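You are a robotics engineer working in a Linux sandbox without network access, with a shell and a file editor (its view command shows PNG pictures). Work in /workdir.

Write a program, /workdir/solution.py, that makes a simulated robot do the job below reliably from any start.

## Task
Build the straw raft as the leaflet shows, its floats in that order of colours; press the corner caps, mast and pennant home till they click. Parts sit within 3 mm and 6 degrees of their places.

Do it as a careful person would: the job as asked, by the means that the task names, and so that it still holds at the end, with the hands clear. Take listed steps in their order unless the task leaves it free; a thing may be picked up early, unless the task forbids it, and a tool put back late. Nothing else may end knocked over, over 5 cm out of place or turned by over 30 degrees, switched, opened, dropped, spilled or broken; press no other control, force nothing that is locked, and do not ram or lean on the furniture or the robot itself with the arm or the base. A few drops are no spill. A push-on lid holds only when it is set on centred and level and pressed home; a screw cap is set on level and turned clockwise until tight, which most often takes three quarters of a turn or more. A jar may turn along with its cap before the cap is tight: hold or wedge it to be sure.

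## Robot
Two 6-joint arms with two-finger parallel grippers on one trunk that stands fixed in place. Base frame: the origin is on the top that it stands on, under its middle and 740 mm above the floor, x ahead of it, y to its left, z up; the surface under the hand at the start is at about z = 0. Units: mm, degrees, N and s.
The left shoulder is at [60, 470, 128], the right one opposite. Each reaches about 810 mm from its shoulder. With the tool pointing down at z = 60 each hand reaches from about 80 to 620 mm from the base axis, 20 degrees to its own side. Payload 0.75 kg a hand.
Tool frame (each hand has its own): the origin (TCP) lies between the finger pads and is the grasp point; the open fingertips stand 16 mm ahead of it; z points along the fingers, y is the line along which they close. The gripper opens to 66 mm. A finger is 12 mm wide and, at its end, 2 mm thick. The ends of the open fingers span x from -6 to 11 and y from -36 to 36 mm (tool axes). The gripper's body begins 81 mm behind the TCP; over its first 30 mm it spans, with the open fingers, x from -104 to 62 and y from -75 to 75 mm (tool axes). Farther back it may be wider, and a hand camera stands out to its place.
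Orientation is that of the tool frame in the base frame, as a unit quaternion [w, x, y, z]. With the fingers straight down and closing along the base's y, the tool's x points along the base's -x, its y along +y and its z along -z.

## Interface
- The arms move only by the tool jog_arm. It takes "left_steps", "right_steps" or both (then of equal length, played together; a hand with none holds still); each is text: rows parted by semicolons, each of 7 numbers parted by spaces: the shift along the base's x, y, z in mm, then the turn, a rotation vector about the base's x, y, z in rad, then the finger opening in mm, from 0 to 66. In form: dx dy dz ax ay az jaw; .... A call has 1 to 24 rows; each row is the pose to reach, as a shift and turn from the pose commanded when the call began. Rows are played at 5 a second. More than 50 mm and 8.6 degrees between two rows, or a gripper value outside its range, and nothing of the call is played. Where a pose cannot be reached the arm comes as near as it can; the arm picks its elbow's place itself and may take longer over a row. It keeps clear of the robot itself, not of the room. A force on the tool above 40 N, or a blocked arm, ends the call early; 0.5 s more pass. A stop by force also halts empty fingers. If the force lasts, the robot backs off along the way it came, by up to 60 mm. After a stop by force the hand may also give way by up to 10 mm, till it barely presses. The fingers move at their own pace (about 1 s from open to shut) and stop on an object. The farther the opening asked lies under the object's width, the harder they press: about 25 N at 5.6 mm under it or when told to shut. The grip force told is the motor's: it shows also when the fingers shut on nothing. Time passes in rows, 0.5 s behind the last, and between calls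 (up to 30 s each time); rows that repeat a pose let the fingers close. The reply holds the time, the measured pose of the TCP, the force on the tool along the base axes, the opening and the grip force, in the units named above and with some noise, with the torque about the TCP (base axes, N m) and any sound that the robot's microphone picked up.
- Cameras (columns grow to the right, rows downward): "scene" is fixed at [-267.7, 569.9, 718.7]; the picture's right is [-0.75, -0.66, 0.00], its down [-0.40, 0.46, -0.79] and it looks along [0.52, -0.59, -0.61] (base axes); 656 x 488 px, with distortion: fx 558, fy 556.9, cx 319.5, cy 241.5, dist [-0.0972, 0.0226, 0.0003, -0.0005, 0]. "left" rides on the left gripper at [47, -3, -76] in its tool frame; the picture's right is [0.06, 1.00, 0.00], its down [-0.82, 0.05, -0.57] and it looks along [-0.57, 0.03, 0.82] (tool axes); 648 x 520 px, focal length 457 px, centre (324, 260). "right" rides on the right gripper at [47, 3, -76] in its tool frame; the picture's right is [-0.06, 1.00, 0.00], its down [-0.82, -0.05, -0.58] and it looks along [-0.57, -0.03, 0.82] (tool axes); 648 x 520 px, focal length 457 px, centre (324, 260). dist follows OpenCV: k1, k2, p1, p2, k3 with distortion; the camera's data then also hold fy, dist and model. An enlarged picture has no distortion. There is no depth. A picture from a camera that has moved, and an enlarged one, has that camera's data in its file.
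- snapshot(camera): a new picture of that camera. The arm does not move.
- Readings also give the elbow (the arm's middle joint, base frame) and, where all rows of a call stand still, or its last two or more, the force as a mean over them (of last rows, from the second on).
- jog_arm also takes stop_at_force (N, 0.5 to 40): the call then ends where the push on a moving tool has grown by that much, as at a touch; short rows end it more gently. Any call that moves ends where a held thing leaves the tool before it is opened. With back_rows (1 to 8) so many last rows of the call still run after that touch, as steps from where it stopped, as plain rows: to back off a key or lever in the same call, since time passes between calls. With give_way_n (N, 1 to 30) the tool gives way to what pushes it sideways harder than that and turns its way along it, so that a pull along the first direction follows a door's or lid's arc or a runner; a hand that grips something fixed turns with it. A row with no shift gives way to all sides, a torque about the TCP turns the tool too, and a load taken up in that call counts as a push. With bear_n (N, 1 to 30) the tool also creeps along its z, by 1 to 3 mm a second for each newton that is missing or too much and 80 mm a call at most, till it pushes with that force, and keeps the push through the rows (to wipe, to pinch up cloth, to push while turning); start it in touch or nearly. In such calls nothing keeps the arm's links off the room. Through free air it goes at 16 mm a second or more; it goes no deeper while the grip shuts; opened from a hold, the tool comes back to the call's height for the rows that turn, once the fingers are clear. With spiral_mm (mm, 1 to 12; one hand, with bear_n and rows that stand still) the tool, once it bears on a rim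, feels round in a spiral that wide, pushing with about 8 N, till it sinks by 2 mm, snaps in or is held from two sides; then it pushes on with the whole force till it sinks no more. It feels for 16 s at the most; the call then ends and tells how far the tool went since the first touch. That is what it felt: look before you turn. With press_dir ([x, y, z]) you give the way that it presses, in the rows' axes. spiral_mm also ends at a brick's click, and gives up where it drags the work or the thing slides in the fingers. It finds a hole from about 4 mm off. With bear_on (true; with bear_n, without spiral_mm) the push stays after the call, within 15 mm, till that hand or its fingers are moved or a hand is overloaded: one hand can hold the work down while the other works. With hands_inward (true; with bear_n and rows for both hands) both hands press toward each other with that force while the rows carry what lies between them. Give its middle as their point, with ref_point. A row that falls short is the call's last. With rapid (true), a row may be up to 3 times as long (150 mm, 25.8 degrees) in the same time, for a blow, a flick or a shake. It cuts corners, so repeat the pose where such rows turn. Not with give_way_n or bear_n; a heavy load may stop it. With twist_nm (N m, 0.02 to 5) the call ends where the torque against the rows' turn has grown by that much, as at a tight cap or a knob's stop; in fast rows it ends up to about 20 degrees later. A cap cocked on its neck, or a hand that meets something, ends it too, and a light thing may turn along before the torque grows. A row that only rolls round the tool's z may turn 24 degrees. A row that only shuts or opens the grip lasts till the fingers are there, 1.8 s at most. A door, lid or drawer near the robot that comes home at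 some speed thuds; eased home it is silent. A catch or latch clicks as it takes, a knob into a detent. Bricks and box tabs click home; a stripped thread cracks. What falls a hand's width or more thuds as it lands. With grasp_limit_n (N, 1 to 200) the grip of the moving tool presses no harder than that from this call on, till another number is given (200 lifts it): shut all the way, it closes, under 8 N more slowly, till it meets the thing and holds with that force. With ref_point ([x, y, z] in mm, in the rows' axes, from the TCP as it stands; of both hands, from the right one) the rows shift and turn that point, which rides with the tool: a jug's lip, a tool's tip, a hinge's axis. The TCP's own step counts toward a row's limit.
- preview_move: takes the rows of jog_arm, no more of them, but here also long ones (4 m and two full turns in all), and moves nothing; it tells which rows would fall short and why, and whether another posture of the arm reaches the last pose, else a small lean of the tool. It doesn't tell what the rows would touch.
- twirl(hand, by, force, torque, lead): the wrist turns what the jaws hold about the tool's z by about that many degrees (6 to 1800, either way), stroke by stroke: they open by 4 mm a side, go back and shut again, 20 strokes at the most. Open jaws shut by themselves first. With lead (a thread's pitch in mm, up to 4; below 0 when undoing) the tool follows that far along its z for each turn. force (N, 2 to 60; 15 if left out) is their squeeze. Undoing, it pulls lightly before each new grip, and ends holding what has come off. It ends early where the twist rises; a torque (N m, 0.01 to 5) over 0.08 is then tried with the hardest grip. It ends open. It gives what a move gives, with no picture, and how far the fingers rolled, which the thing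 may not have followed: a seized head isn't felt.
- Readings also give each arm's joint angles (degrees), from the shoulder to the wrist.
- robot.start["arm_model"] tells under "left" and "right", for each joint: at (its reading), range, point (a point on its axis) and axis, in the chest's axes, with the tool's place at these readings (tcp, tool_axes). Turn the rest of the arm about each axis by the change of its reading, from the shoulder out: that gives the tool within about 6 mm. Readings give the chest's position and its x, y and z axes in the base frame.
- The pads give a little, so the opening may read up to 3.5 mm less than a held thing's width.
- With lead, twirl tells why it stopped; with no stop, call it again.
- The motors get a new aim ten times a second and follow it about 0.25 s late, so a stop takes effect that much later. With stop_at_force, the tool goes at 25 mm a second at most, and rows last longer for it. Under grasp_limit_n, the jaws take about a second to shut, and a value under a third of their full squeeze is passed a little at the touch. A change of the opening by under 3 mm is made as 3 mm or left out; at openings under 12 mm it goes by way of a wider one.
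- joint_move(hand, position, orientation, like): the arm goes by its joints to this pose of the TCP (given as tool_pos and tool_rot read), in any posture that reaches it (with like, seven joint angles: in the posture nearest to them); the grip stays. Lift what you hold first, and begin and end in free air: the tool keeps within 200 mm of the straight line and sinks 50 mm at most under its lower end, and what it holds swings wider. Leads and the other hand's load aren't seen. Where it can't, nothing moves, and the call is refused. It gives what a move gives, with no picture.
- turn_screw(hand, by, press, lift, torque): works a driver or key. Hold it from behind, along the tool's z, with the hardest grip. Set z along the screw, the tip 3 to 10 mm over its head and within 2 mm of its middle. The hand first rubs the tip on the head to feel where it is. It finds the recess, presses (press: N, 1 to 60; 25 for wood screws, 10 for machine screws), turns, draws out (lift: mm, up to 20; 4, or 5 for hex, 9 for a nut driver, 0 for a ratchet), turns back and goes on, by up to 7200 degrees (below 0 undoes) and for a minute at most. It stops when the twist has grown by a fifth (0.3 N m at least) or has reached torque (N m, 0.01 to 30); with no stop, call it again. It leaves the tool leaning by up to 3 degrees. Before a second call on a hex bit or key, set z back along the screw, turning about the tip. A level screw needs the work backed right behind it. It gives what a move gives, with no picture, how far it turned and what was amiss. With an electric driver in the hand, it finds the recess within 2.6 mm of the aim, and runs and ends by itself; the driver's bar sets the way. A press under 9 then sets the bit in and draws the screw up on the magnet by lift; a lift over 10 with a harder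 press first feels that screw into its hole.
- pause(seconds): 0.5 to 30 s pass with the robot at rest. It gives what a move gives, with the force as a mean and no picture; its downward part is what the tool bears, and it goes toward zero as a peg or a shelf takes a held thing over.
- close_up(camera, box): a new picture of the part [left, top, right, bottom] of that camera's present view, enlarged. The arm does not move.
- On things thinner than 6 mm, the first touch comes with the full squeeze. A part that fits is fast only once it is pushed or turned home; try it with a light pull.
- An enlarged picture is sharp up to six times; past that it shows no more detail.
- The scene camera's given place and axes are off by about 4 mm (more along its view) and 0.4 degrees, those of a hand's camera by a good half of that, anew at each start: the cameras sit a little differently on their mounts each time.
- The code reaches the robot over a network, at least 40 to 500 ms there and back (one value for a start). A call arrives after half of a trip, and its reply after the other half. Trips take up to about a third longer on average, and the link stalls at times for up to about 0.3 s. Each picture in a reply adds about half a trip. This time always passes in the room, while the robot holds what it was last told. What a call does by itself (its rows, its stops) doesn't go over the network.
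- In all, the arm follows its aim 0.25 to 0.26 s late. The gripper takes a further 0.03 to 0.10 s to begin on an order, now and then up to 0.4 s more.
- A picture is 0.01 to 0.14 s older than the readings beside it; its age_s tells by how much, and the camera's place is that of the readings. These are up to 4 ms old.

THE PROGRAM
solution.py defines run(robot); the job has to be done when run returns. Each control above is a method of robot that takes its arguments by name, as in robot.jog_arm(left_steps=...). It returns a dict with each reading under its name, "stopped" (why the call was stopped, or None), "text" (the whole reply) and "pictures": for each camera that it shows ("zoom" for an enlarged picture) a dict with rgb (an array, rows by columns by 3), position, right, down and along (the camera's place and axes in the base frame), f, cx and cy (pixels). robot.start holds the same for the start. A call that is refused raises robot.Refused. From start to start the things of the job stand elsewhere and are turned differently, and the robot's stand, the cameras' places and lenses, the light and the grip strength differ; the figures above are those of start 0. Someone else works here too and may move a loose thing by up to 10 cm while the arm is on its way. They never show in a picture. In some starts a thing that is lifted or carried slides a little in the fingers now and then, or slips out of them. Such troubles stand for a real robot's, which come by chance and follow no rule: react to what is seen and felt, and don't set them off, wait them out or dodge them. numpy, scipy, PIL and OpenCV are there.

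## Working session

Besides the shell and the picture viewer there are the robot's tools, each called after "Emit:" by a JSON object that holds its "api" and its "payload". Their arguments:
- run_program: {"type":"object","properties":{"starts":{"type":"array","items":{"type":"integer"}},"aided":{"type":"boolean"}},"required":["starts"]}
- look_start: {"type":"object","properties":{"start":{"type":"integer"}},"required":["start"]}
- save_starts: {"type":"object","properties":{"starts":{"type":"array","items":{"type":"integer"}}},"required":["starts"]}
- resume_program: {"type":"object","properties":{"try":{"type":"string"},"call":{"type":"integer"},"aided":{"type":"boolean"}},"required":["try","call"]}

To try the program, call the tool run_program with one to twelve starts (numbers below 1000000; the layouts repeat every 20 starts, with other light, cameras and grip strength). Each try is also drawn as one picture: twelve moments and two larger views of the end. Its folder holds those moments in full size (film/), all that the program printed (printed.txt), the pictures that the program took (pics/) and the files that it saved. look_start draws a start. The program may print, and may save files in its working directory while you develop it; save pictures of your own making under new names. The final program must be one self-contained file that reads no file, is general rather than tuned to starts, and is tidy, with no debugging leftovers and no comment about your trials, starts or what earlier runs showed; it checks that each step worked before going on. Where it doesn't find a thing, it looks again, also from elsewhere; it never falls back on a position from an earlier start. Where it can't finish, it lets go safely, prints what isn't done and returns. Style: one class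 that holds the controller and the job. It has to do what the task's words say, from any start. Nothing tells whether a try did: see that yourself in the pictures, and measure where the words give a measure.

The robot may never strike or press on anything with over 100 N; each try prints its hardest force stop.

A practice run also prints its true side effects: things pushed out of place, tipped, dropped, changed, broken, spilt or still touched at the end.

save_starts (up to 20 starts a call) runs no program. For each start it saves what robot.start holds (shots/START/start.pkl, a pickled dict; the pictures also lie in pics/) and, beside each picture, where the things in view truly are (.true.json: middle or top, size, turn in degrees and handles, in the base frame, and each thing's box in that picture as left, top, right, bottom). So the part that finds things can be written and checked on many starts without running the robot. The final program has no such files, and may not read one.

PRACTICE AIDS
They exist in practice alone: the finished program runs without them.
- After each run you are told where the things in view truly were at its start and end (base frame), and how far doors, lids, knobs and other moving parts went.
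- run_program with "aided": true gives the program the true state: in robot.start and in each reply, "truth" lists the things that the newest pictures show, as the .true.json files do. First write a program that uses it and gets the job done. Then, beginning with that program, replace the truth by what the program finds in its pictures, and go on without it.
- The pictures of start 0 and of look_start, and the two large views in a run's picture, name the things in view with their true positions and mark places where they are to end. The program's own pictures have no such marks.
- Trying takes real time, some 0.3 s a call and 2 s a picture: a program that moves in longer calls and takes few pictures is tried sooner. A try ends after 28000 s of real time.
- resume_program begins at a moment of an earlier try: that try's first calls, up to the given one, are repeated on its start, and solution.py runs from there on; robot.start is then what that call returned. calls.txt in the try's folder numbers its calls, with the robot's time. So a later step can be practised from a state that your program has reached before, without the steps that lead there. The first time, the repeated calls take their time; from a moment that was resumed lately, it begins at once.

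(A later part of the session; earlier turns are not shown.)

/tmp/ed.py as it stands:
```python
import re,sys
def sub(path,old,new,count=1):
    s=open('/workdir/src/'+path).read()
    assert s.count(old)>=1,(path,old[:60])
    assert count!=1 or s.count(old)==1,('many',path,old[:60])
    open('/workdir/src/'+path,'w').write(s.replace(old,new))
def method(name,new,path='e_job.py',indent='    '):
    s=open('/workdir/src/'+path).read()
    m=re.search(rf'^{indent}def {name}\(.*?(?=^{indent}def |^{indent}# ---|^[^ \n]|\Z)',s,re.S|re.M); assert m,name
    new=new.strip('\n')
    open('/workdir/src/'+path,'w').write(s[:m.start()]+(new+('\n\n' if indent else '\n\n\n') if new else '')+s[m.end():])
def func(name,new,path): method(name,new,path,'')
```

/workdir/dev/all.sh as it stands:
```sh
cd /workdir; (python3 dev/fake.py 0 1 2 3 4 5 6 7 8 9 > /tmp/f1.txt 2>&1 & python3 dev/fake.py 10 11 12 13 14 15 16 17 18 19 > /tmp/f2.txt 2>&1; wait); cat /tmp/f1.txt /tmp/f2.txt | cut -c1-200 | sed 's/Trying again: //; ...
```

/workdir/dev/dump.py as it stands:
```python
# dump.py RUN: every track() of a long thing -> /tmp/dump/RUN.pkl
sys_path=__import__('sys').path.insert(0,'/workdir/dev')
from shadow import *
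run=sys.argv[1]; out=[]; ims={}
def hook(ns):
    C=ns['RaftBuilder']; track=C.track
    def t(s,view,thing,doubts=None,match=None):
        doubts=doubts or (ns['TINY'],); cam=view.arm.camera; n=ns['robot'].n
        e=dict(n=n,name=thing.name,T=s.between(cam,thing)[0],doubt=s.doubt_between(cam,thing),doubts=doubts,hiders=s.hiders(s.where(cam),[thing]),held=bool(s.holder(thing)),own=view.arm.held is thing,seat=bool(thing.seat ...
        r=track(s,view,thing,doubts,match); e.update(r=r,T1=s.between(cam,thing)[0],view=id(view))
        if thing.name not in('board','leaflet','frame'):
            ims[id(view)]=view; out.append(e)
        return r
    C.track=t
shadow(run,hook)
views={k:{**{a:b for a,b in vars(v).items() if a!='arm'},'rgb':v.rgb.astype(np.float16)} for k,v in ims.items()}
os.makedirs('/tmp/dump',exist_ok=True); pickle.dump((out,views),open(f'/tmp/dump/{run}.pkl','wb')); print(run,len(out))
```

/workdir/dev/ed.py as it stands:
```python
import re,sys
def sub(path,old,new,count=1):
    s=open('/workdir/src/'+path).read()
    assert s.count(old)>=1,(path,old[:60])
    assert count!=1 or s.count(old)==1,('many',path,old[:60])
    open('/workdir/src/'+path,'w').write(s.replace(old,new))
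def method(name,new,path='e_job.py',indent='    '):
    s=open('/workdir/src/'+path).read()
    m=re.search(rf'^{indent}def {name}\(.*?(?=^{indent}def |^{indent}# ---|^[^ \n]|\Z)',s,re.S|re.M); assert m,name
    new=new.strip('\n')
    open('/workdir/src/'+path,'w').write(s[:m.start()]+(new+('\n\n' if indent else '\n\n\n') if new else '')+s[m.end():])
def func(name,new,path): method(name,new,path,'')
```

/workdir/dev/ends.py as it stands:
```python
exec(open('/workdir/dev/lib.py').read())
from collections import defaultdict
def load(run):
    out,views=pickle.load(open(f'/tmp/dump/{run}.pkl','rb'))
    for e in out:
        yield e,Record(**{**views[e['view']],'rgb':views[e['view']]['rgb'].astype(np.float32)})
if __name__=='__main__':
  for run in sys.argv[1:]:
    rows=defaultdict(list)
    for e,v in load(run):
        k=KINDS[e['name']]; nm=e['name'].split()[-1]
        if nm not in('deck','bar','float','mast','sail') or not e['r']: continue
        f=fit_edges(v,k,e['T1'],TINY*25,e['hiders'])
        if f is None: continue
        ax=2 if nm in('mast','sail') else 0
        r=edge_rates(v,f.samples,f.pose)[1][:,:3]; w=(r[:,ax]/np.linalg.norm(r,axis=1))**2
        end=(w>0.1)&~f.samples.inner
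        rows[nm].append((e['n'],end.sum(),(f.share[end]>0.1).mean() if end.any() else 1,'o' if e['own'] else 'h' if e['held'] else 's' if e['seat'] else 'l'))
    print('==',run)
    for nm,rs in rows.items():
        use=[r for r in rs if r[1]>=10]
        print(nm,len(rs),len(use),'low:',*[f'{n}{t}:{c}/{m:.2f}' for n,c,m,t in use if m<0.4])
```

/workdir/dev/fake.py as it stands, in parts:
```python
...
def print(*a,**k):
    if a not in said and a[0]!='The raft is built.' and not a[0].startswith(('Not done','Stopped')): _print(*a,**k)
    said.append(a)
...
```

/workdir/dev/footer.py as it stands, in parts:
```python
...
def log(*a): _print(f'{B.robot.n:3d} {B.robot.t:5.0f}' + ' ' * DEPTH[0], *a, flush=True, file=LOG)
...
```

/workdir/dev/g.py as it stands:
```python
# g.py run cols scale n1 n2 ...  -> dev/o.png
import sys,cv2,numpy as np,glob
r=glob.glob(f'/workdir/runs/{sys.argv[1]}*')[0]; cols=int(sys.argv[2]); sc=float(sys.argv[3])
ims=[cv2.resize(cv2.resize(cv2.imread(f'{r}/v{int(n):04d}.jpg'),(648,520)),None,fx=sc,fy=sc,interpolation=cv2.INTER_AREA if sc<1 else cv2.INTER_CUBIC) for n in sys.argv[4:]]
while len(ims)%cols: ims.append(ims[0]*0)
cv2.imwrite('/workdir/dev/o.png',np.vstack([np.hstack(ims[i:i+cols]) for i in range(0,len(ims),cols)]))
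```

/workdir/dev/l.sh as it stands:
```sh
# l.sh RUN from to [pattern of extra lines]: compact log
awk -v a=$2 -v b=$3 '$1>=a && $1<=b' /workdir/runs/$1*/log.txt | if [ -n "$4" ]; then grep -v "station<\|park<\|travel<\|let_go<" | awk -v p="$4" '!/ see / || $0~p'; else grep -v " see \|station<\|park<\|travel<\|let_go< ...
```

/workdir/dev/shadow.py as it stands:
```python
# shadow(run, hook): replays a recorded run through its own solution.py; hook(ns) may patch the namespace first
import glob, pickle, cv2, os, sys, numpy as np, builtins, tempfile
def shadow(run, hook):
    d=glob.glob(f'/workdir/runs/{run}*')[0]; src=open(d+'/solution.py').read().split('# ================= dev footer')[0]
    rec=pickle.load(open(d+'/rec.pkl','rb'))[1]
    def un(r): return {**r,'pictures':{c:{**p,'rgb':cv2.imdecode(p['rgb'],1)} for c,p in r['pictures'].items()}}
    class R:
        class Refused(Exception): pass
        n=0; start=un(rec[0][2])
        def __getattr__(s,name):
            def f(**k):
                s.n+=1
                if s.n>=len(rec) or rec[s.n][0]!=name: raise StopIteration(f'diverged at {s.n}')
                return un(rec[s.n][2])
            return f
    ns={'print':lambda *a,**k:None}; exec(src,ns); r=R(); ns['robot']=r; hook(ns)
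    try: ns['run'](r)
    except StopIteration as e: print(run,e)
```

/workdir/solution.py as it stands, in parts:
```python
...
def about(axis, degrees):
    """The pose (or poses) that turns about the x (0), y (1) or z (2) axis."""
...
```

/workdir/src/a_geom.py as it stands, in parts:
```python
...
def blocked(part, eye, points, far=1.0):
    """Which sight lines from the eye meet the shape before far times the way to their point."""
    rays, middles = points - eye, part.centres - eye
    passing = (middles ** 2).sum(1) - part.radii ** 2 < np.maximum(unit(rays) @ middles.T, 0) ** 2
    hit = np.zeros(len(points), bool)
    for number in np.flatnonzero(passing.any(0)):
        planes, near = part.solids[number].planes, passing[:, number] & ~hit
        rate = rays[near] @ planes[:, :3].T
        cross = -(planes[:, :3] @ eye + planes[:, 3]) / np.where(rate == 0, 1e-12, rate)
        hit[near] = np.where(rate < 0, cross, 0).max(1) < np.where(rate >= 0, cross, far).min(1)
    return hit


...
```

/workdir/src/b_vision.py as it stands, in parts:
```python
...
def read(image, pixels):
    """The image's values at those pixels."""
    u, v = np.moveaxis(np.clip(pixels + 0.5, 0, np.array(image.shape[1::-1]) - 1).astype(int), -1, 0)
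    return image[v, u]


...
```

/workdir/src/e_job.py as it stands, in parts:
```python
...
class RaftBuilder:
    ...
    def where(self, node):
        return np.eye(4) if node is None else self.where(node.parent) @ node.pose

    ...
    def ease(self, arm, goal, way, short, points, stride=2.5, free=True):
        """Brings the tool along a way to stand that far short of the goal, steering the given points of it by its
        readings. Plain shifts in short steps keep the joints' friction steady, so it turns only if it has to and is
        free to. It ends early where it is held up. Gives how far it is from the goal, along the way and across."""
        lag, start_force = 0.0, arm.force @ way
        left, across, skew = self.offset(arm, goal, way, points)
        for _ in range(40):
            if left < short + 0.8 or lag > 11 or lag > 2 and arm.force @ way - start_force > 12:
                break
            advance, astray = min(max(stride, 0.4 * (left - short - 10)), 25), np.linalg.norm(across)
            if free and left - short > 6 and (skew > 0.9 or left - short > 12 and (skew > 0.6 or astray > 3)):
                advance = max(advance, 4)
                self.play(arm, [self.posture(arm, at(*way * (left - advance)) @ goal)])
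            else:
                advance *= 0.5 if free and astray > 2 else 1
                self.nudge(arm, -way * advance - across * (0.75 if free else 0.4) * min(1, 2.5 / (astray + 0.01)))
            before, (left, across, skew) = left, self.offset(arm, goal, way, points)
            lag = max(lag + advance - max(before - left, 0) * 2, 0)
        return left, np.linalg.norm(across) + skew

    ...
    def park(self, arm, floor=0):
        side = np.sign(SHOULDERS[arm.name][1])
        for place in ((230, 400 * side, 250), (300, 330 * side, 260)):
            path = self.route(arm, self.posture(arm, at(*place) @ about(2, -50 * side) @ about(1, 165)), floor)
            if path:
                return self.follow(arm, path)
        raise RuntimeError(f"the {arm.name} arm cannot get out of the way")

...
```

```bash
cd /workdir && python3 - <<'E'
exec(open('dev/ed.py').read())
sub('a_geom.py','''    """Which sight lines from the eye meet the shape before''','''    """Which sight lines from the eye enter the shape before''')
sub('a_geom.py','''        hit[near] = np.where(rate < 0, cross, 0).max(1) < np.where(rate >= 0, cross, far).min(1)
''','''        entry = np.where(rate < 0, cross, 0).max(1)
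        hit[near] = (entry > 0) & (entry < np.where(rate >= 0, cross, far).min(1))
''')
E
python3 dev/frame.py 024_start44; W=200 bash dev/l.sh 024_start58 581 614 "cap"; W=200 bash dev/l.sh 024_start58 673 692 "cap"
```

```text
024_start44 3 left ['cover0.88', 'm0.68'] [-1.5  3.5  9.1  1.  -3.2  1.1] 0.2s
024_start44 6 left ['cover0.86', 'm0.80'] [-7.9  9.3 14.4  0.5 -3.2  2.1] 0.2s
024_start44 8 left ['cover0.80', 'm0.75'] [-4.   1.9 12.2  0.8 -3.4  0.6] 0.3s
024_start44 10 left ['cover0.64', 'm0.83'] [-2.2 -1.5 -2.7 -2.2  2.9  0.3] 0.2s
584 see r584 cap n65 m1.00 d[-1. 0.7 4.9][ 0.9 0.7 -0. ] sd1.3>[0.9 0.9 0.3][0.9 1. 0. ]
585 see l585 cap n88 m0.68 d[ 0.5 -0.2 0.1][-0.6 0. 0. ] sd0.9>[0.2 0.1 0.3][0.5 0.5 0. ]
585 insert<546 left cap -> ERR the cap has not clicked tcp[455 34 100] lean20 w65.8 f[ 12 -13 -2]
585 SAID Trying again: the cap has not clicked.
585 ADVANCE cap
587 see l587 cap n84 m0.69 d[-0. 0.2 0.1][-0.2 -0.1 0. ] sd0.9>[0.5 0.1 0.6][0.6 0.6 0. ]
588 ease 0: 55/0.7 49/4.7
592 see l592 cap n74 m0.85 d[-0.1 -0.3 -0.2][-0. -0.3 0. ] sd1.3>[0.8 0.2 0.9][0.9 0.9 0. ]
592 push_home<585 cap cap -> ERR the cap has not clicked 
592 SAID Trying again: the cap has not clicked.
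592 ADVANCE cap
594 see l594 cap n77 m0.88 d[ 0.1 0.6 -0.2][ 0.7 -0.1 -0. ] sd1.2>[0.7 0.2 0.8][0.6 0.6 0. ]
606 ease 0: 55/2.3 46/0.7 32/2.3 28/0.5 21/0.1 17/0.5 14/0.7 11/0.4 10/0.3 6/0.6 3/0.8 2/0.7 -1/0.2
614 !! heard: snap
676 see r676 cap n61 m0.70 d[-2.3 0. 8.9][ -2.5 -19.2 -0. ] sd5.2>[4.3 0.7 0.6][1.2 3.9 0. ]
677 see l677 cap n80 m0.60 d[ 3.8 -0.2 -0.2][1.5 2.7 0. ] sd4.3>[0.1 0.1 0.3][0.8 1.1 0. ]
677 insert<642 left cap -> ERR the cap has not clicked tcp[294 201 108] lean1 w66.0 f[ 2 -3 -4]
677 SAID Trying again: the cap has not clicked.
677 ADVANCE cap
679 see l679 cap n80 m0.68 d[ 0.7 0.2 -0.4][-0.2 -0.6 0. ] sd0.9>[0.1 0.1 0.8][0.5 0.7 0. ]
679 ends cap 0.39+0.00 0.18-0.20
690 ease 0: 56/0.7 45/1.1 32/1.0 23/0.9 17/0.1 14/0.5 11/0.5 10/1.0 6/0.7 4/0.8 2/0.8 -2/0.8
691 grasp<677 left cap k0 tcp[295 198 62] lean9 w15.1 f[-2 2 3]
```

```bash
cd /workdir && for r in runs/022* runs/023* runs/024*; do python3 - $r <<'E'
import sys,re
o=[];last=None
for l in open(sys.argv[1]+'/log.txt',errors='ignore'):
    if 'ADVANCE' in l: last=l.split()[-1][:3]
    if ' press ' in l: 
        f=[int(x) for x in re.findall(r'F(-?\d+)',l)]
        if f: o.append(f'{last[0]}{max(f)}')
print(sys.argv[1][-2:],*o,end=' | ')
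E
done; echo; W=220 bash dev/l.sh 024_start51 785 814 "mast" | tail -12; W=220 bash dev/l.sh 024_start55 715 747 "deck" | tail -9;  W=220 bash dev/l.sh 024_start56 805 833 "sail\|mast" | tail -12
```

```text
42 c13 c16 c24 c21 m14 p10 | 52 c18 c18 c13 c16 m16 p11 | 53 c19 c18 c22 c14 m22 p15 | 59 c15 c20 c20 c11 m18 p14 | 41 c21 c20 c20 c20 | 43 c14 c24 c20 c21 m19 p12 | 45 c16 c20 c18 c14 m18 p9 | 46 c14 c16 c11 c24 m27 p14 | 48 c22 c33 c17 c16 c19 m22 p12 | 51 c21 c22 c14 c21 | 54 c16 c21 c15 c21 m17 p13 | 57 c24 c15 c13 c20 m20 p12 | 41 c19 c21 c22 c19 m22 p9 | 44 | 51 c18 c19 c22 c21 m22 p13 | 55 c16 c24 c21 c27 m26 p14 | 56 c17 c18 c18 c14 m18 p9 | 58 c16 c23 c26 c25 c21 c22 c24 m25 p13 | 
786 ease 0: 59/3.2s0.7 38/2.8 33/3.3 24/1.8 18/1.2 15/0.4 12/0.9 10/1.6 7/2.8 5/3.5 4/1.5 1/0.8
787 grasp<773 right mast k0 tcp[ 351 -225 66] lean34 w6.8 f[-5 -4 0]
792 see l792 mast n141 m0.97 d[-2.1 -1.7 0.4][ 1. -1.2 -0. ] sd2.0>[0.4 0.4 0.1][0.5 0.5 0. ]
793 see r793 mast n94 m0.67 d[1.8 1.6 0.6][-1.2 1.2 0. ] sd0.5>[0.3 0.1 0.2][0.1 0.2 0. ]
797 ease 32: 39/2.6s0.8 37/1.6s0.9 33/0.6s1.0 34/2.3s0.6 31/1.9
798 see l798 mast n138 m0.90 d[-0.1 -0.1 -0.2][-0.1 0.3 -0. ] sd0.8>[0.3 0.3 0.2][0.3 0.3 0. ]
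805 ease 19: 31/0.6s0.8 28/0.5s1.0 25/0.7 25/0.3 24/0.5 23/0.3 21/0.5 18/0.6
812 ease 8: 18/0.6 17/0.6 17/0.4 16/0.7 15/1.2 15/1.6s0.8 15/1.7s1.0F8 15/2.3s1.3F8
813 insert<788 right mast -> ERR the mast caught 15 mm above its seat tcp[381 82 129] lean35 w6.8 f[ 1 2 -7]
813 SAID Trying again: the mast caught 15 mm above its seat.
813 ADVANCE mast
728 see r728 deck n143 m0.71 d[-0.2 0. 0.4][ 0.9 -0.3 -0. ] sd0.8>[0.1 0.1 0.2][0.2 0.1 0. ]
735 ease 28: 41/2.3s2.1 38/4.8s0.7 37/1.0 37/1.6s0.6 34/0.2s0.6 32/0.3s0.8 32/0.9s0.9 29/0.3s0.9
736 see l736 deck n325 m0.98 d[-0.3 0.2 -0.5][-0.1 0.3 -0.1] sd0.7>[0.4 0.1 0.5][0.3 0.2 0.1]
736 ends deck 0.39+0.20 0.37-0.20
739 ease 15: 28/0.3s0.9 21/1.3 19/1.1 16/0.8
745 ease 4: 16/0.8 14/0.2 12/1.1 12/2.9 11/3.5F7 11/3.4F11 11/3.3s0.6F12
746 insert<724 right deck -> ERR the deck caught 11 mm above its seat tcp[376 -32 88] lean15 w16.0 f[-2 -1 -7]
746 SAID Trying again: the deck caught 11 mm above its seat.
746 ADVANCE deck
815 see l815 mast n143 m0.92 d[-0.1 1.2 0.5][-0.7 -0.1 0. ] sd1.4>[0.4 1. 0.3][0.7 0.3 0. ]
815 see l815 sail n142 m0.53 d[-0.5 0.3 -1.4][-0.2 -0. -5.1] sd1.8>[1.2 0.3 0.3][0.3 1.3 0.2]
816 see r816 sail n171 m0.79 d[ 0.4 -0.1 -0.2][ 0.3 0.2 -0. ] sd1.1>[0.2 0.1 0.2][0.1 0.2 0.1]
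817 ease 130: 139/6.9s4.2 139/3.5F10
818 see l818 mast n143 m0.93 d[ 0. -0.1 0. ][ 0.1 0. -0. ] sd1.0>[0.4 1. 0.4][0.7 0.3 0. ]
818 see l818 sail n138 m0.66 d[-0.5 0.4 -0.2][0.2 0.4 0.1] sd0.9>[0.5 0.1 0.2][0.2 0.5 0.2]
819 see r819 sail n172 m0.77 d[ 0.2 -0.1 0.1][-0.1 -0.2 -0.1] sd0.5>[0.2 0.1 0.2][0.1 0.2 0.1]
825 ease 117: 139/3.3F10 133/3.2 132/1.6 128/0.6F7 122/0.3F9 119/0.2F8 116/0.4
831 ease 106: 116/0.4 114/0.4F7 113/0.2F9 113/0.3F9 113/0.6F10 113/0.4F10 113/0.3F12
832 insert<813 right sail -> ERR the sail caught 113 mm above its seat tcp[286 -22 312] lean20 w12.5 f[ -6 -11 -9]
832 SAID Trying again: the sail caught 113 mm above its seat.
832 ADVANCE sailawk: warning: escape sequence `\|' treated as plain `|'
```

```bash
cd /workdir && python3 - <<'E'
exec(open('dev/ed.py').read())
sub('e_job.py','''            if left < short + 0.8 or lag > 11 or lag > 2 and arm.force @ way - start_force > 12:
                break
''','''            if free and left - short > 25:
                start_force = arm.force @ way
            if left < short + 0.8 or lag > 11 or lag > 2 and arm.force @ way - start_force > 12:
                break
''')
sub('e_job.py','about(2, -50 * side) @ about(1, 165)','about(2, -60 * side) @ about(1, 150)')
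E
bash dev/all.sh | head -30; python3 dev/build.py
```

```text
== 0: cpu 17 robot 840 calls 664 pics 106 bar r lean 30 ODD w8 k0; cap l lean 30 ODD w16 k2; deck r lean 15 ODD w16.3 k0
== 1: cpu 18 robot 858 calls 669 pics 106 
== 2: cpu 24 robot 920 calls 711 pics 109 cap l lean 50 VIA [125. 218. 8.] z0; cap l lean 25 ODD w16 k3; deck r lean 30 ODD w16.3 k0
== 3: cpu 17 robot 825 calls 657 pics 106 bar r lean 30 ODD w8 k0; deck r lean 15 ODD w16.3 k0
== 4: cpu 17 robot 843 calls 674 pics 106 bar r lean 30 ODD w8 k0; deck r lean 15 ODD w16.3 k0
== 5: cpu 21 robot 868 calls 697 pics 109 bar l lean 30 ODD w8 k0; cap r lean 50 VIA [ 172. -191. 17.] z0; deck r lean 0 ODD w16.3 k0
== 6: cpu 19 robot 828 calls 660 pics 106 cap l lean 50 ODD w16 k7; deck r lean 0 ODD w16.3 k0
== 7: cpu 18 robot 852 calls 678 pics 106 bar r lean 30 ODD w8 k0; deck r lean 15 ODD w16.3 k0
== 8: cpu 18 robot 867 calls 686 pics 106 bar r lean 30 ODD w8 k0
== 9: cpu 19 robot 875 calls 686 pics 106 bar r lean 30 ODD w8 k0; deck r lean 15 ODD w16.3 k0
== 10: cpu 17 robot 868 calls 682 pics 106 bar r lean 30 ODD w8 k0; cap l lean 20 ODD w16 k2
== 11: cpu 20 robot 874 calls 684 pics 106 deck r lean 30 ODD w16.3 k0
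== 12: cpu 17 robot 859 calls 681 pics 106 bar r lean 30 ODD w8 k0; deck r lean 15 ODD w16.3 k0
== 13: cpu 20 robot 842 calls 666 pics 106 cap l lean 30 ODD w16 k7; deck r lean 30 ODD w16.3 k0
== 14: cpu 17 robot 810 calls 653 pics 106 bar l lean 30 ODD w8 k0
== 15: cpu 18 robot 851 calls 671 pics 106 bar r lean 30 ODD w8 k0; deck r lean 15 ODD w16.3 k0
== 16: cpu 18 robot 816 calls 659 pics 106 deck r lean 0 ODD w16.3 k0
== 17: cpu 18 robot 816 calls 658 pics 106 bar l lean 30 ODD w8 k0; deck r lean 15 ODD w16.3 k0
== 18: cpu 17 robot 866 calls 688 pics 106 deck r lean 30 ODD w16.3 k0
== 19: cpu 19 robot 851 calls 666 pics 106 bar r lean 16 ODD w8 k0
2003 lines
```

Emit:
{"api": "run_program", "payload": {"starts": [44,47,60,69,70,73,79,62,65,72]}}

```text
start 44: the program ran to its end; ended at 47 s after 23 calls; force stops 0; side effects: none; picture: runs/025_start44/film.png
truly, at the start (base frame, mm): red float middle [295.0, 250.0, 23.0], turned -90.0 degrees; yellow float middle [381.0, 250.0, 23.0], turned -90.0 degrees; blue float middle [252.0, 250.0, 23.0], turned -90.0 degrees; blue float middle [424.0, 250.0, 23.0], turned -90.0 degrees; yellow float middle [467.0, 250.0, 23.0], turned -90.0 degrees; red float middle [338.0, 250.0, 23.0], turned -90.0 degrees; green clamp bar middle [385.0, -155.0, 27.0], turned -90.0 degrees; green clamp bar middle [364.0, -418.0, 10.0], turned -73.0 degrees; brown deck middle [385.0, -268.0, 28.0], turned 0.0 degrees; orange life ring middle [39.0, -154.0, 6.0], turned 60.0 degrees; striped sail middle [435.0, -330.0, 54.0], turned 0.0 degrees; black corner cap middle [157.0, -161.0, 9.0], turned -39.0 degrees; black corner cap middle [190.0, 12.0, 9.0], turned 87.0 degrees; black corner cap middle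 [425.0, -216.0, 18.0], turned 27.0 degrees; purple mast middle [340.0, -335.0, 84.0], turned -90.0 degrees; pink pennant middle [250.0, -255.0, 21.0], turned -90.0 degrees
truly, at the end (base frame, mm): red float middle [295.0, 250.0, 23.0], turned -90.0 degrees; yellow float middle [381.0, 250.0, 23.0], turned -90.0 degrees; blue float middle [252.0, 250.0, 23.0], turned -90.0 degrees; blue float middle [424.0, 250.0, 23.0], turned -90.0 degrees; yellow float middle [467.0, 250.0, 23.0], turned -90.0 degrees; red float middle [338.0, 250.0, 23.0], turned -90.0 degrees; green clamp bar middle [385.0, -155.0, 27.0], turned -90.0 degrees; green clamp bar middle [364.0, -418.0, 10.0], turned -73.0 degrees; brown deck middle [385.0, -268.0, 28.0], turned 0.0 degrees; orange life ring middle [39.0, -154.0, 6.0], turned 60.0 degrees; striped sail middle [435.0, -330.0, 54.0], turned 0.0 degrees; black corner cap middle [157.0, -161.0, 9.0], turned -39.0 degrees; black corner cap middle [190.0, 12.0, 9.0], turned 87.0 degrees; black corner cap middle [425.0, -216.0, 18.0], turned 27.0 degrees; black corner cap middle [155.0, 166.0, 9.0], turned -10.0 degrees; purple mast middle [340.0, -335.0, 84.0], turned -90.0 degrees
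21 Stopped: the frame was not found. | 23 Not done: red float, yellow float, blue float, blue float, yellow float, red float, bar, bar, cap, cap, cap, cap, deck, ring, mast, sail, pennant. | cpu 22

start 47: the program ran to its end; ended at 1087 s after 894 calls; force stops 0; side effects: none; picture: runs/025_start47/film.png
truly, at the start (base frame, mm): red float middle [295.0, 250.0, 23.0], turned -90.0 degrees; yellow float middle [381.0, 250.0, 23.0], turned -90.0 degrees; blue float middle [252.0, 250.0, 23.0], turned -90.0 degrees; blue float middle [424.0, 250.0, 23.0], turned -90.0 degrees; yellow float middle [467.0, 250.0, 23.0], turned -90.0 degrees; red float middle [338.0, 250.0, 23.0], turned -90.0 degrees; green clamp bar middle [385.0, -155.0, 27.0], turned -90.0 degrees; green clamp bar middle [385.0, -205.0, 27.0], turned -90.0 degrees; brown deck middle [385.0, -268.0, 28.0], turned 0.0 degrees; orange life ring middle [124.0, -36.0, 6.0], turned -42.0 degrees; striped sail middle [435.0, -330.0, 54.0], turned 0.0 degrees; black corner cap middle [349.0, 129.0, 18.0], turned -176.0 degrees; black corner cap middle [196.0, -31.0, 9.0], turned -118.0 degrees; black corner cap middle [182.0, 194.0, 9.0], turned -123.0 degrees; black corner cap middle [254.0, -158.0, 18.0], turned 86.0 degrees; purple mast middle [340.0, -335.0, 84.0], turned -90.0 degrees
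truly, at the end (base frame, mm): red float middle [315.0, 0.0, 23.0], turned -90.0 degrees; yellow float middle [341.0, 0.0, 23.0], turned -90.0 degrees; blue float middle [367.0, 0.0, 23.0], turned -90.0 degrees; blue float middle [392.0, 0.0, 23.0], turned -90.0 degrees; yellow float middle [419.0, 0.0, 23.0], turned -90.0 degrees; red float middle [444.0, -1.0, 23.0], turned -90.0 degrees; green clamp bar middle [379.0, 90.0, 40.0], turned -90.0 degrees; green clamp bar middle [379.0, -92.0, 40.0], turned -90.0 degrees; brown deck middle [378.0, -2.0, 49.0], turned -90.0 degrees; orange life ring middle [378.0, 42.0, 49.0], turned 31.0 degrees; striped sail middle [379.0, -26.0, 125.0], turned 87.0 degrees; black corner cap middle [467.0, 90.0, 47.0], turned -168.0 degrees; black corner cap middle [293.0, -91.0, 47.0], turned -127.0 degrees; black corner cap middle [293.0, 91.0, 47.0], turned -127.0 degrees; black corner cap middle [467.0, -92.0, 47.0], turned 76.0 degrees; purple mast middle [378.0, -27.0, 119.0], turned -90.0 degrees
894 The raft is built. | cpu 60

start 60: the program ran to its end; ended at 1024 s after 919 calls; force stops 0; side effects: none; picture: runs/025_start60/film.png
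truly, at the start (base frame, mm): red float middle [295.0, 250.0, 23.0], turned -90.0 degrees; yellow float middle [381.0, 250.0, 23.0], turned -90.0 degrees; blue float middle [252.0, 250.0, 23.0], turned -90.0 degrees; blue float middle [424.0, 250.0, 23.0], turned -90.0 degrees; yellow float middle [467.0, 250.0, 23.0], turned -90.0 degrees; red float middle [338.0, 250.0, 23.0], turned -90.0 degrees; green clamp bar middle [182.0, -287.0, 10.0], turned -166.0 degrees; green clamp bar middle [421.0, -190.0, 27.0], turned -97.0 degrees; brown deck middle [385.0, -268.0, 28.0], turned 0.0 degrees; orange life ring middle [125.0, -70.0, 6.0], turned -23.0 degrees; striped sail middle [435.0, -330.0, 54.0], turned 0.0 degrees; black corner cap middle [204.0, 123.0, 8.0], turned -88.0 degrees; black corner cap middle [242.0, -308.0, 18.0], turned -47.0 degrees; black corner cap middle [156.0, 180.0, 9.0], turned 8.0 degrees; purple mast middle [340.0, -335.0, 84.0], turned -90.0 degrees; pink pennant middle [250.0, -255.0, 21.0], turned -90.0 degrees
truly, at the end (base frame, mm): red float middle [316.0, 1.0, 23.0], turned -90.0 degrees; yellow float middle [341.0, 1.0, 23.0], turned -90.0 degrees; blue float middle [368.0, 1.0, 23.0], turned -90.0 degrees; blue float middle [393.0, 2.0, 23.0], turned -90.0 degrees; yellow float middle [420.0, 1.0, 23.0], turned -90.0 degrees; red float middle [446.0, 1.0, 23.0], turned -90.0 degrees; green clamp bar middle [380.0, -91.0, 40.0], turned 90.0 degrees; green clamp bar middle [380.0, 91.0, 40.0], turned -90.0 degrees; brown deck middle [379.0, 0.0, 49.0], turned -90.0 degrees; orange life ring middle [379.0, 44.0, 49.0], turned 81.0 degrees; striped sail middle [380.0, -25.0, 125.0], turned 88.0 degrees; black corner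 cap middle [293.0, 92.0, 47.0], turned 172.0 degrees; black corner cap middle [468.0, -90.0, 47.0], turned -14.0 degrees; black corner cap middle [294.0, -90.0, 47.0], turned -13.0 degrees; black corner cap middle [467.0, 92.0, 47.0], turned 27.0 degrees; purple mast middle [379.0, -25.0, 119.0], turned -20.0 degrees
919 The raft is built. | cpu 58

start 69: the program ran to its end; ended at 861 s after 664 calls; force stops 0; side effects: none; picture: runs/025_start69/film.png
truly, at the start (base frame, mm): red float middle [295.0, 250.0, 23.0], turned -90.0 degrees; yellow float middle [381.0, 250.0, 23.0], turned -90.0 degrees; blue float middle [252.0, 250.0, 23.0], turned -90.0 degrees; blue float middle [424.0, 250.0, 23.0], turned -90.0 degrees; yellow float middle [467.0, 250.0, 23.0], turned -90.0 degrees; red float middle [338.0, 250.0, 23.0], turned -90.0 degrees; green clamp bar middle [284.0, -152.0, 24.0], turned -98.0 degrees; green clamp bar middle [311.0, -428.0, 10.0], turned -125.0 degrees; brown deck middle [385.0, -268.0, 28.0], turned 0.0 degrees; orange life ring middle [237.0, -48.0, 15.0], turned 89.0 degrees; striped sail middle [435.0, -330.0, 54.0], turned 0.0 degrees; black corner cap middle [229.0, 106.0, 18.0], turned 61.0 degrees; black corner cap middle [148.0, -147.0, 9.0], turned -58.0 degrees; black corner cap middle [210.0, 42.0, 9.0], turned 164.0 degrees; black corner cap middle [510.0, -19.0, 8.0], turned 97.0 degrees; purple mast middle [340.0, -335.0, 84.0], turned -90.0 degrees
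truly, at the end (base frame, mm): red float middle [314.0, 0.0, 23.0], turned -90.0 degrees; yellow float middle [340.0, 0.0, 23.0], turned -90.0 degrees; blue float middle [393.0, 0.0, 23.0], turned -90.0 degrees; blue float middle [367.0, 1.0, 23.0], turned -90.0 degrees; yellow float middle [419.0, 1.0, 23.0], turned -90.0 degrees; red float middle [444.0, 1.0, 23.0], turned -90.0 degrees; green clamp bar middle [379.0, -91.0, 40.0], turned -90.0 degrees; green clamp bar middle [380.0, 91.0, 40.0], turned -90.0 degrees; brown deck middle [385.0, -268.0, 28.0], turned 0.0 degrees; orange life ring middle [237.0, -48.0, 15.0], turned 89.0 degrees; striped sail middle [435.0, -330.0, 54.0], turned 0.0 degrees; black corner cap middle [229.0, 106.0, 18.0], turned 61.0 degrees; black corner cap middle [148.0, -147.0, 9.0], turned -58.0 degrees; black corner cap middle [467.0, 91.0, 47.0], turned 150.0 degrees; black corner cap middle [510.0, -19.0, 8.0], turned 97.0 degrees; purple mast middle [340.0, -335.0, 84.0], turned -90.0 degrees
515 no grip takes the cap to its place. | 592 no grip takes the cap to its place. | 611 the cap is no longer where it was. | 620 the cap is no longer where it was. | 630 the cap is no longer where it was. | 641 the cap is no longer where it was. | 650 the right arm has no free way. | 651 the right arm has no free way. | 652 the right arm has no free way. | 653 the right arm has no free way. | 654 the right arm has no free way. | 655 the right arm has no free way. | 656 the right arm has no free way. | 657 the right arm has no free way. | 658 the right arm has no free way. | 659 the right arm has no free way. | 660 the right arm has no free way. | 661 the right arm has no free way. | 662 the right arm has no free way. | 663 the right arm has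 no free way. | 663 Stopped: the cap would not go in. | 664 Not cleared away: the right arm cannot get out of the way. | 664 Not done: cap, cap, cap, deck, ring, mast, sail, pennant. | cpu 152

start 70: the program ran to its end; ended at 1029 s after 969 calls; force stops 0; side effects: none; picture: runs/025_start70/film.png
truly, at the start (base frame, mm): red float middle [295.0, 250.0, 23.0], turned -90.0 degrees; yellow float middle [381.0, 250.0, 23.0], turned -90.0 degrees; blue float middle [252.0, 250.0, 23.0], turned -90.0 degrees; blue float middle [424.0, 250.0, 23.0], turned -90.0 degrees; yellow float middle [467.0, 250.0, 23.0], turned -90.0 degrees; red float middle [338.0, 250.0, 23.0], turned -90.0 degrees; green clamp bar middle [385.0, -155.0, 27.0], turned -90.0 degrees; green clamp bar middle [385.0, -205.0, 27.0], turned -90.0 degrees; brown deck middle [199.0, -316.0, 18.0], turned -1.0 degrees; orange life ring middle [121.0, -72.0, 6.0], turned -139.0 degrees; striped sail middle [435.0, -330.0, 54.0], turned 0.0 degrees; black corner cap middle [207.0, -226.0, 9.0], turned 133.0 degrees; black corner cap middle [202.0, 56.0, 9.0], turned -109.0 degrees; black corner cap middle [188.0, 201.0, 9.0], turned -123.0 degrees; black corner cap middle [505.0, 39.0, 9.0], turned -101.0 degrees; purple mast middle [340.0, -335.0, 84.0], turned -90.0 degrees
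truly, at the end (base frame, mm): red float middle [311.0, -1.0, 23.0], turned -91.0 degrees; yellow float middle [337.0, -2.0, 23.0], turned -90.0 degrees; blue float middle [389.0, -3.0, 23.0], turned -90.0 degrees; blue float middle [363.0, -1.0, 23.0], turned -90.0 degrees; yellow float middle [415.0, -3.0, 23.0], turned 89.0 degrees; red float middle [441.0, -2.0, 23.0], turned -90.0 degrees; green clamp bar middle [376.0, 88.0, 40.0], turned -90.0 degrees; green clamp bar middle [375.0, -94.0, 40.0], turned -90.0 degrees; brown deck middle [376.0, -4.0, 49.0], turned -91.0 degrees; orange life ring middle [376.0, 40.0, 49.0], turned -31.0 degrees; striped sail middle [376.0, -28.0, 125.0], turned 86.0 degrees; black corner cap middle [288.0, -93.0, 47.0], turned 169.0 degrees; black corner cap middle [462.0, -94.0, 47.0], turned -142.0 degrees; black corner cap middle [289.0, 89.0, 47.0], turned -123.0 degrees; black corner cap middle [463.0, 88.0, 47.0], turned -124.0 degrees; purple mast middle [375.0, -29.0, 119.0], turned -7.0 degrees
390 the bar caught 17 mm above its seat. | 969 The raft is built. | cpu 70

start 73: the program ran to its end; ended at 1609 s after 1077 calls; force stops 0; side effects: none; picture: runs/025_start73/film.png
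truly, at the start (base frame, mm): red float middle [295.0, 350.0, 23.0], turned -90.0 degrees; yellow float middle [381.0, 350.0, 23.0], turned -90.0 degrees; blue float middle [252.0, 350.0, 23.0], turned -90.0 degrees; blue float middle [424.0, 350.0, 23.0], turned -90.0 degrees; yellow float middle [467.0, 350.0, 23.0], turned -90.0 degrees; red float middle [338.0, 350.0, 23.0], turned -90.0 degrees; green clamp bar middle [240.0, 57.0, 19.0], turned 172.0 degrees; green clamp bar middle [385.0, -105.0, 27.0], turned -90.0 degrees; brown deck middle [385.0, -168.0, 28.0], turned 0.0 degrees; orange life ring middle [240.0, -313.0, 6.0], turned 36.0 degrees; striped sail middle [435.0, -230.0, 54.0], turned 0.0 degrees; black corner cap middle [195.0, 18.0, 9.0], turned 171.0 degrees; black corner cap middle [152.0, -158.0, 9.0], turned -46.0 degrees; black corner cap middle [192.0, 339.0, 9.0], turned 49.0 degrees; black corner cap middle [509.0, 6.0, 9.0], turned -43.0 degrees; purple mast middle [340.0, -235.0, 84.0], turned -90.0 degrees
truly, at the end (base frame, mm): red float middle [307.0, 93.0, 23.0], turned -95.0 degrees; yellow float middle [411.0, 85.0, 23.0], turned -95.0 degrees; blue float middle [385.0, 87.0, 23.0], turned -94.0 degrees; blue float middle [359.0, 90.0, 23.0], turned -95.0 degrees; yellow float middle [334.0, 92.0, 23.0], turned -95.0 degrees; red float middle [437.0, 84.0, 23.0], turned -95.0 degrees; green clamp bar middle [379.0, 179.0, 40.0], turned -95.0 degrees; green clamp bar middle [364.0, -3.0, 40.0], turned -95.0 degrees; brown deck middle [371.0, 87.0, 49.0], turned -95.0 degrees; orange life ring middle [374.0, 131.0, 49.0], turned -21.0 degrees; striped sail middle [368.0, 62.0, 125.0], turned 85.0 degrees; black corner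 cap middle [466.0, 172.0, 47.0], turned -145.0 degrees; black corner cap middle [278.0, 5.0, 47.0], turned -45.0 degrees; black corner cap middle [293.0, 186.0, 47.0], turned 82.0 degrees; black corner cap middle [452.0, -9.0, 47.0], turned -30.0 degrees; purple mast middle [369.0, 62.0, 119.0], turned 35.0 degrees
549 the cap is not where it was let go. | 650 the cap was not gripped. | 1077 The raft is built. | cpu 103

start 79: the program ran to its end; ended at 1061 s after 910 calls; force stops 0; side effects: none; picture: runs/025_start79/film.png
truly, at the start (base frame, mm): red float middle [245.0, 300.0, 23.0], turned -90.0 degrees; yellow float middle [331.0, 300.0, 23.0], turned -90.0 degrees; blue float middle [202.0, 300.0, 23.0], turned -90.0 degrees; blue float middle [374.0, 300.0, 23.0], turned -90.0 degrees; yellow float middle [417.0, 300.0, 23.0], turned -90.0 degrees; red float middle [288.0, 300.0, 23.0], turned -90.0 degrees; green clamp bar middle [420.0, -334.0, 13.0], turned -97.0 degrees; green clamp bar middle [194.0, -97.0, 21.0], turned -91.0 degrees; brown deck middle [136.0, -257.0, 16.0], turned -101.0 degrees; orange life ring middle [391.0, -358.0, 6.0], turned 3.0 degrees; striped sail middle [385.0, -280.0, 54.0], turned 0.0 degrees; black corner cap middle [159.0, 279.0, 9.0], turned -4.0 degrees; black corner cap middle [149.0, -19.0, 9.0], turned -30.0 degrees; black corner cap middle [314.0, -218.0, 18.0], turned 163.0 degrees; black corner cap middle [207.0, -59.0, 18.0], turned 8.0 degrees; purple mast middle [290.0, -285.0, 84.0], turned -90.0 degrees
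truly, at the end (base frame, mm): red float middle [395.0, 52.0, 23.0], turned -90.0 degrees; yellow float middle [291.0, 52.0, 23.0], turned -90.0 degrees; blue float middle [317.0, 51.0, 23.0], turned -90.0 degrees; blue float middle [342.0, 52.0, 23.0], turned -90.0 degrees; yellow float middle [369.0, 52.0, 23.0], turned -90.0 degrees; red float middle [265.0, 52.0, 23.0], turned -90.0 degrees; green clamp bar middle [329.0, -40.0, 40.0], turned 90.0 degrees; green clamp bar middle [329.0, 142.0, 40.0], turned 90.0 degrees; brown deck middle [328.0, 50.0, 49.0], turned -90.0 degrees; orange life ring middle [328.0, 94.0, 49.0], turned 31.0 degrees; striped sail middle [328.0, 25.0, 125.0], turned 89.0 degrees; black corner cap middle [243.0, 142.0, 47.0], turned -46.0 degrees; black corner cap middle [417.0, 142.0, 47.0], turned 1.0 degrees; black corner cap middle [243.0, -40.0, 47.0], turned 121.0 degrees; black corner cap middle [417.0, -40.0, 47.0], turned -17.0 degrees; purple mast middle [328.0, 25.0, 119.0], turned -89.0 degrees
632 the deck lies the other way round. | 634 the deck lies the other way round. | 818 the sail caught 112 mm above its seat. | 910 The raft is built. | cpu 60

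start 62: the program ran to its end; ended at 1036 s after 962 calls; force stops 0; side effects: none; picture: runs/025_start62/film.png
truly, at the start (base frame, mm): red float middle [295.0, 350.0, 23.0], turned -90.0 degrees; yellow float middle [381.0, 350.0, 23.0], turned -90.0 degrees; blue float middle [252.0, 350.0, 23.0], turned -90.0 degrees; blue float middle [424.0, 350.0, 23.0], turned -90.0 degrees; yellow float middle [467.0, 350.0, 23.0], turned -90.0 degrees; red float middle [338.0, 350.0, 23.0], turned -90.0 degrees; green clamp bar middle [385.0, -55.0, 27.0], turned -90.0 degrees; green clamp bar middle [385.0, -105.0, 27.0], turned -90.0 degrees; brown deck middle [385.0, -168.0, 28.0], turned 0.0 degrees; orange life ring middle [372.0, -328.0, 6.0], turned 179.0 degrees; striped sail middle [435.0, -230.0, 54.0], turned 0.0 degrees; black corner cap middle [194.0, 352.0, 9.0], turned -159.0 degrees; black corner cap middle [195.0, 44.0, 8.0], turned 83.0 degrees; black corner cap middle [190.0, -148.0, 9.0], turned -33.0 degrees; black corner cap middle [242.0, -231.0, 18.0], turned 65.0 degrees; purple mast middle [340.0, -235.0, 84.0], turned -90.0 degrees
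truly, at the end (base frame, mm): red float middle [316.0, 99.0, 23.0], turned -90.0 degrees; yellow float middle [420.0, 100.0, 23.0], turned -90.0 degrees; blue float middle [394.0, 100.0, 23.0], turned -90.0 degrees; blue float middle [368.0, 100.0, 23.0], turned -90.0 degrees; yellow float middle [342.0, 100.0, 23.0], turned -90.0 degrees; red float middle [446.0, 99.0, 23.0], turned -90.0 degrees; green clamp bar middle [380.0, 189.0, 40.0], turned 90.0 degrees; green clamp bar middle [382.0, 7.0, 40.0], turned -90.0 degrees; brown deck middle [381.0, 98.0, 49.0], turned -89.0 degrees; orange life ring middle [380.0, 141.0, 49.0], turned 125.0 degrees; striped sail middle [381.0, 73.0, 125.0], turned 89.0 degrees; black corner cap middle [469.0, 8.0, 47.0], turned 123.0 degrees; black corner cap middle [294.0, 189.0, 47.0], turned -17.0 degrees; black corner cap middle [468.0, 190.0, 47.0], turned 12.0 degrees; black corner cap middle [295.0, 7.0, 47.0], turned 81.0 degrees; purple mast middle [381.0, 73.0, 119.0], turned -107.0 degrees
910 the pennant was not gripped. | 962 The raft is built. | cpu 75

start 65: the program ran to its end; ended at 911 s after 888 calls; force stops 0; side effects: none; picture: runs/025_start65/film.png
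truly, at the start (base frame, mm): red float middle [195.0, 250.0, 23.0], turned -90.0 degrees; yellow float middle [281.0, 250.0, 23.0], turned -90.0 degrees; blue float middle [152.0, 250.0, 23.0], turned -90.0 degrees; blue float middle [324.0, 250.0, 23.0], turned -90.0 degrees; yellow float middle [367.0, 250.0, 23.0], turned -90.0 degrees; red float middle [238.0, 250.0, 23.0], turned -90.0 degrees; green clamp bar middle [411.0, -65.0, 10.0], turned 1.0 degrees; green clamp bar middle [285.0, -205.0, 27.0], turned -90.0 degrees; brown deck middle [315.0, -400.0, 11.0], turned 173.0 degrees; orange life ring middle [65.0, -165.0, 6.0], turned 172.0 degrees; striped sail middle [335.0, -330.0, 54.0], turned 0.0 degrees; black corner cap middle [110.0, -60.0, 9.0], turned -33.0 degrees; black corner cap middle [104.0, 208.0, 9.0], turned -105.0 degrees; black corner cap middle [78.0, -56.0, 9.0], turned -175.0 degrees; purple mast middle [240.0, -335.0, 84.0], turned -90.0 degrees; pink pennant middle [150.0, -254.0, 21.0], turned -90.0 degrees
truly, at the end (base frame, mm): red float middle [344.0, -1.0, 23.0], turned -90.0 degrees; yellow float middle [318.0, -1.0, 23.0], turned -90.0 degrees; blue float middle [292.0, -1.0, 23.0], turned -90.0 degrees; blue float middle [266.0, -1.0, 23.0], turned -90.0 degrees; yellow float middle [240.0, -1.0, 23.0], turned -90.0 degrees; red float middle [214.0, -2.0, 23.0], turned -90.0 degrees; green clamp bar middle [278.0, 89.0, 40.0], turned 90.0 degrees; green clamp bar middle [278.0, -93.0, 40.0], turned -90.0 degrees; brown deck middle [278.0, -3.0, 49.0], turned -90.0 degrees; orange life ring middle [277.0, 41.0, 49.0], turned 165.0 degrees; striped sail middle [278.0, -28.0, 125.0], turned 88.0 degrees; black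 corner cap middle [366.0, -92.0, 47.0], turned 25.0 degrees; black corner cap middle [192.0, 90.0, 47.0], turned -141.0 degrees; black corner cap middle [192.0, -92.0, 47.0], turned -99.0 degrees; black corner cap middle [366.0, 90.0, 47.0], turned 133.0 degrees; purple mast middle [278.0, -28.0, 119.0], turned 131.0 degrees
888 The raft is built. | cpu 57

start 72: the program ran to its end; ended at 946 s after 937 calls; force stops 0; side effects: none; picture: runs/025_start72/film.png
truly, at the start (base frame, mm): red float middle [295.0, 250.0, 23.0], turned -90.0 degrees; yellow float middle [381.0, 250.0, 23.0], turned -90.0 degrees; blue float middle [252.0, 250.0, 23.0], turned -90.0 degrees; blue float middle [424.0, 250.0, 23.0], turned -90.0 degrees; yellow float middle [467.0, 250.0, 23.0], turned -90.0 degrees; red float middle [338.0, 250.0, 23.0], turned -90.0 degrees; green clamp bar middle [385.0, -155.0, 27.0], turned -90.0 degrees; green clamp bar middle [351.0, -423.0, 10.0], turned 97.0 degrees; brown deck middle [411.0, -272.0, 28.0], turned -177.0 degrees; orange life ring middle [97.0, -30.0, 6.0], turned -100.0 degrees; striped sail middle [435.0, -330.0, 54.0], turned 0.0 degrees; black corner cap middle [216.0, 19.0, 9.0], turned 95.0 degrees; black corner cap middle [396.0, -190.0, 18.0], turned 154.0 degrees; black corner cap middle [214.0, -338.0, 9.0], turned 158.0 degrees; black corner cap middle [195.0, -21.0, 9.0], turned -107.0 degrees; purple mast middle [340.0, -335.0, 84.0], turned -90.0 degrees
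truly, at the end (base frame, mm): red float middle [313.0, 3.0, 23.0], turned -90.0 degrees; yellow float middle [339.0, 3.0, 23.0], turned -90.0 degrees; blue float middle [392.0, 2.0, 23.0], turned -90.0 degrees; blue float middle [366.0, 2.0, 23.0], turned -90.0 degrees; yellow float middle [418.0, 3.0, 23.0], turned -90.0 degrees; red float middle [443.0, 3.0, 23.0], turned -90.0 degrees; green clamp bar middle [378.0, -89.0, 40.0], turned -90.0 degrees; green clamp bar middle [378.0, 93.0, 40.0], turned 90.0 degrees; brown deck middle [377.0, 1.0, 49.0], turned -90.0 degrees; orange life ring middle [377.0, 46.0, 49.0], turned -23.0 degrees; striped sail middle [377.0, -24.0, 125.0], turned 86.0 degrees; black corner cap middle [465.0, 94.0, 47.0], turned 58.0 degrees; black corner cap middle [465.0, -88.0, 47.0], turned 155.0 degrees; black corner cap middle [291.0, -88.0, 47.0], turned 177.0 degrees; black corner cap middle [291.0, 94.0, 47.0], turned -96.0 degrees; purple mast middle [377.0, -24.0, 119.0], turned -88.0 degrees
937 The raft is built. | cpu 57
```

```bash
cd /workdir; cat runs/025_start44/log.txt | grep -v " see .*\(float\|bar\|cap\)\|ends\|FOUND" | sed 's/  */ /g' | cut -c1-150 | head -34; L=$(ls runs/025_start44/v*.jpg | sed 's/.*v0*\([0-9][0-9]*\).jpg/\1/' | tail -7 | head -6); echo $L; python3 dev/g.py 025_start44 3 0.7 $L
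```

```text
 0 0 see l0 hand n233 m0.99 d[-2.7 -0.7 6.8][ 0.1 0.1 -0.1] sd2.5>[0.1 0.1 0.3][0.2 0.2 0.1]
 0 0 see r1000 hand n230 m0.99 d[-0.9 2.2 -0.3][-0.1 0.2 -0.2] sd2.5>[0.1 0.1 0.3][0.2 0.2 0.1]
 1 4 park<0 right tcp[ 227 -401 256] lean31 w66.1 f[4 0 5]
 2 6 station<1 left -> True tcp[188 123 318] lean3 w66.1 f[ 4 -12 6]
 3 6 see l3 frame n1510 m0.70 d[-2.3 2.6 8.7][ 1.1 -3.2 1.5] sd45.6>[0.6 1.1 0.9][0.3 0.2 0.1]
 3 6 see l3 frame n1510 m0.70 d[ 0. -0. -0.1][ 0. -0. 0.] sd4.1>[0.4 0.2 0.6][0.2 0.2 0.1]
 3 6 see l3 leaflet n65 m1.00 d[ 3.7 -34.8 -0.4][-0. 0.4 2.2] sd20.3>[5.7 3.3 1.7][0.2 1. 0.7]
 7 19 station<6 left -> True tcp[362 196 219] lean18 w66.1 f[ 8 -7 3]
 8 19 see l8 frame n1389 m0.80 d[-3. -0.7 -1.9][ 0.2 -0. -0.1] sd4.4>[0.1 0.3 0.3][0.1 0.1 0.1]
 8 19 see l8 frame n1441 m0.74 d[-0. 0. 0.][-0. -0. 0.] sd0.3>[0.1 0.2 0.3][0.1 0.1 0.1]
 8 19 see l8 leaflet n63 m0.98 d[-1.4 -3.2 0.2][-0. 0.2 0. ] sd5.3>[3.1 2.9 1.5][0.1 0.8 0.4]
 9 19 see l8 deck n420 m0.89 d[ 1.5 -1.8 -0.3][-0.1 -0. -0.5] sd5.1>[0.3 1.8 0.9][0.7 0.4 0.9]
 9 19 see l8 mast n151 m0.81 d[-2.6 0.6 0.9][ 0.1 -0.9 0. ] sd4.0>[2. 0.9 0.6][0.5 1. 0. ]
 9 19 see l8 sail n345 m0.87 d[-0.3 1.7 -0. ][ 0.6 0.3 -0.1] sd3.9>[0.4 2. 0.7][1. 0.4 1.2]
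 9 19 station<9 left -> False tcp[364 198 220] lean18 w66.1 f[ 8 -7 3]
 10 26 park<9 right tcp[ 230 -399 252] lean30 w66.1 f[ 4 -2 5]
 10 26 station<10 left -> False tcp[363 198 220] lean18 w66.1 f[ 6 -4 1]
 11 29 park<10 left tcp[229 398 254] lean31 w66.1 f[ 5 -2 4]
 12 33 station<11 right -> True tcp[194 -58 223] lean17 w66.1 f[ -2 -10 -4]
 14 35 station<13 right -> True tcp[196 -67 238] lean19 w66.1 f[ 2 13 6]
 16 37 station<15 right -> True tcp[197 -72 233] lean18 w66.1 f[ 2 12 4]
 18 39 station<17 right -> True tcp[192 -60 228] lean18 w66.1 f[ -1 -10 -5]
 20 41 station<19 right -> True tcp[210 -97 239] lean18 w66.1 f[ 3 12 4]
 21 41 calibrate<0 -> ERR the frame was not found 
 21 41 SAID Stopped: the frame was not found.
 22 43 park<21 left tcp[233 400 246] lean30 w66.1 f[-2 0 1]
 23 46 park<22 right tcp[ 227 -400 256] lean30 w66.1 f[ 4 -2 5]
 23 46 SAID Not done: red float, yellow float, blue float, blue float, yellow float, red float, bar, bar, cap, cap, cap, cap, deck, ring, mast, sail, 
9 13 15 17 19 21
```

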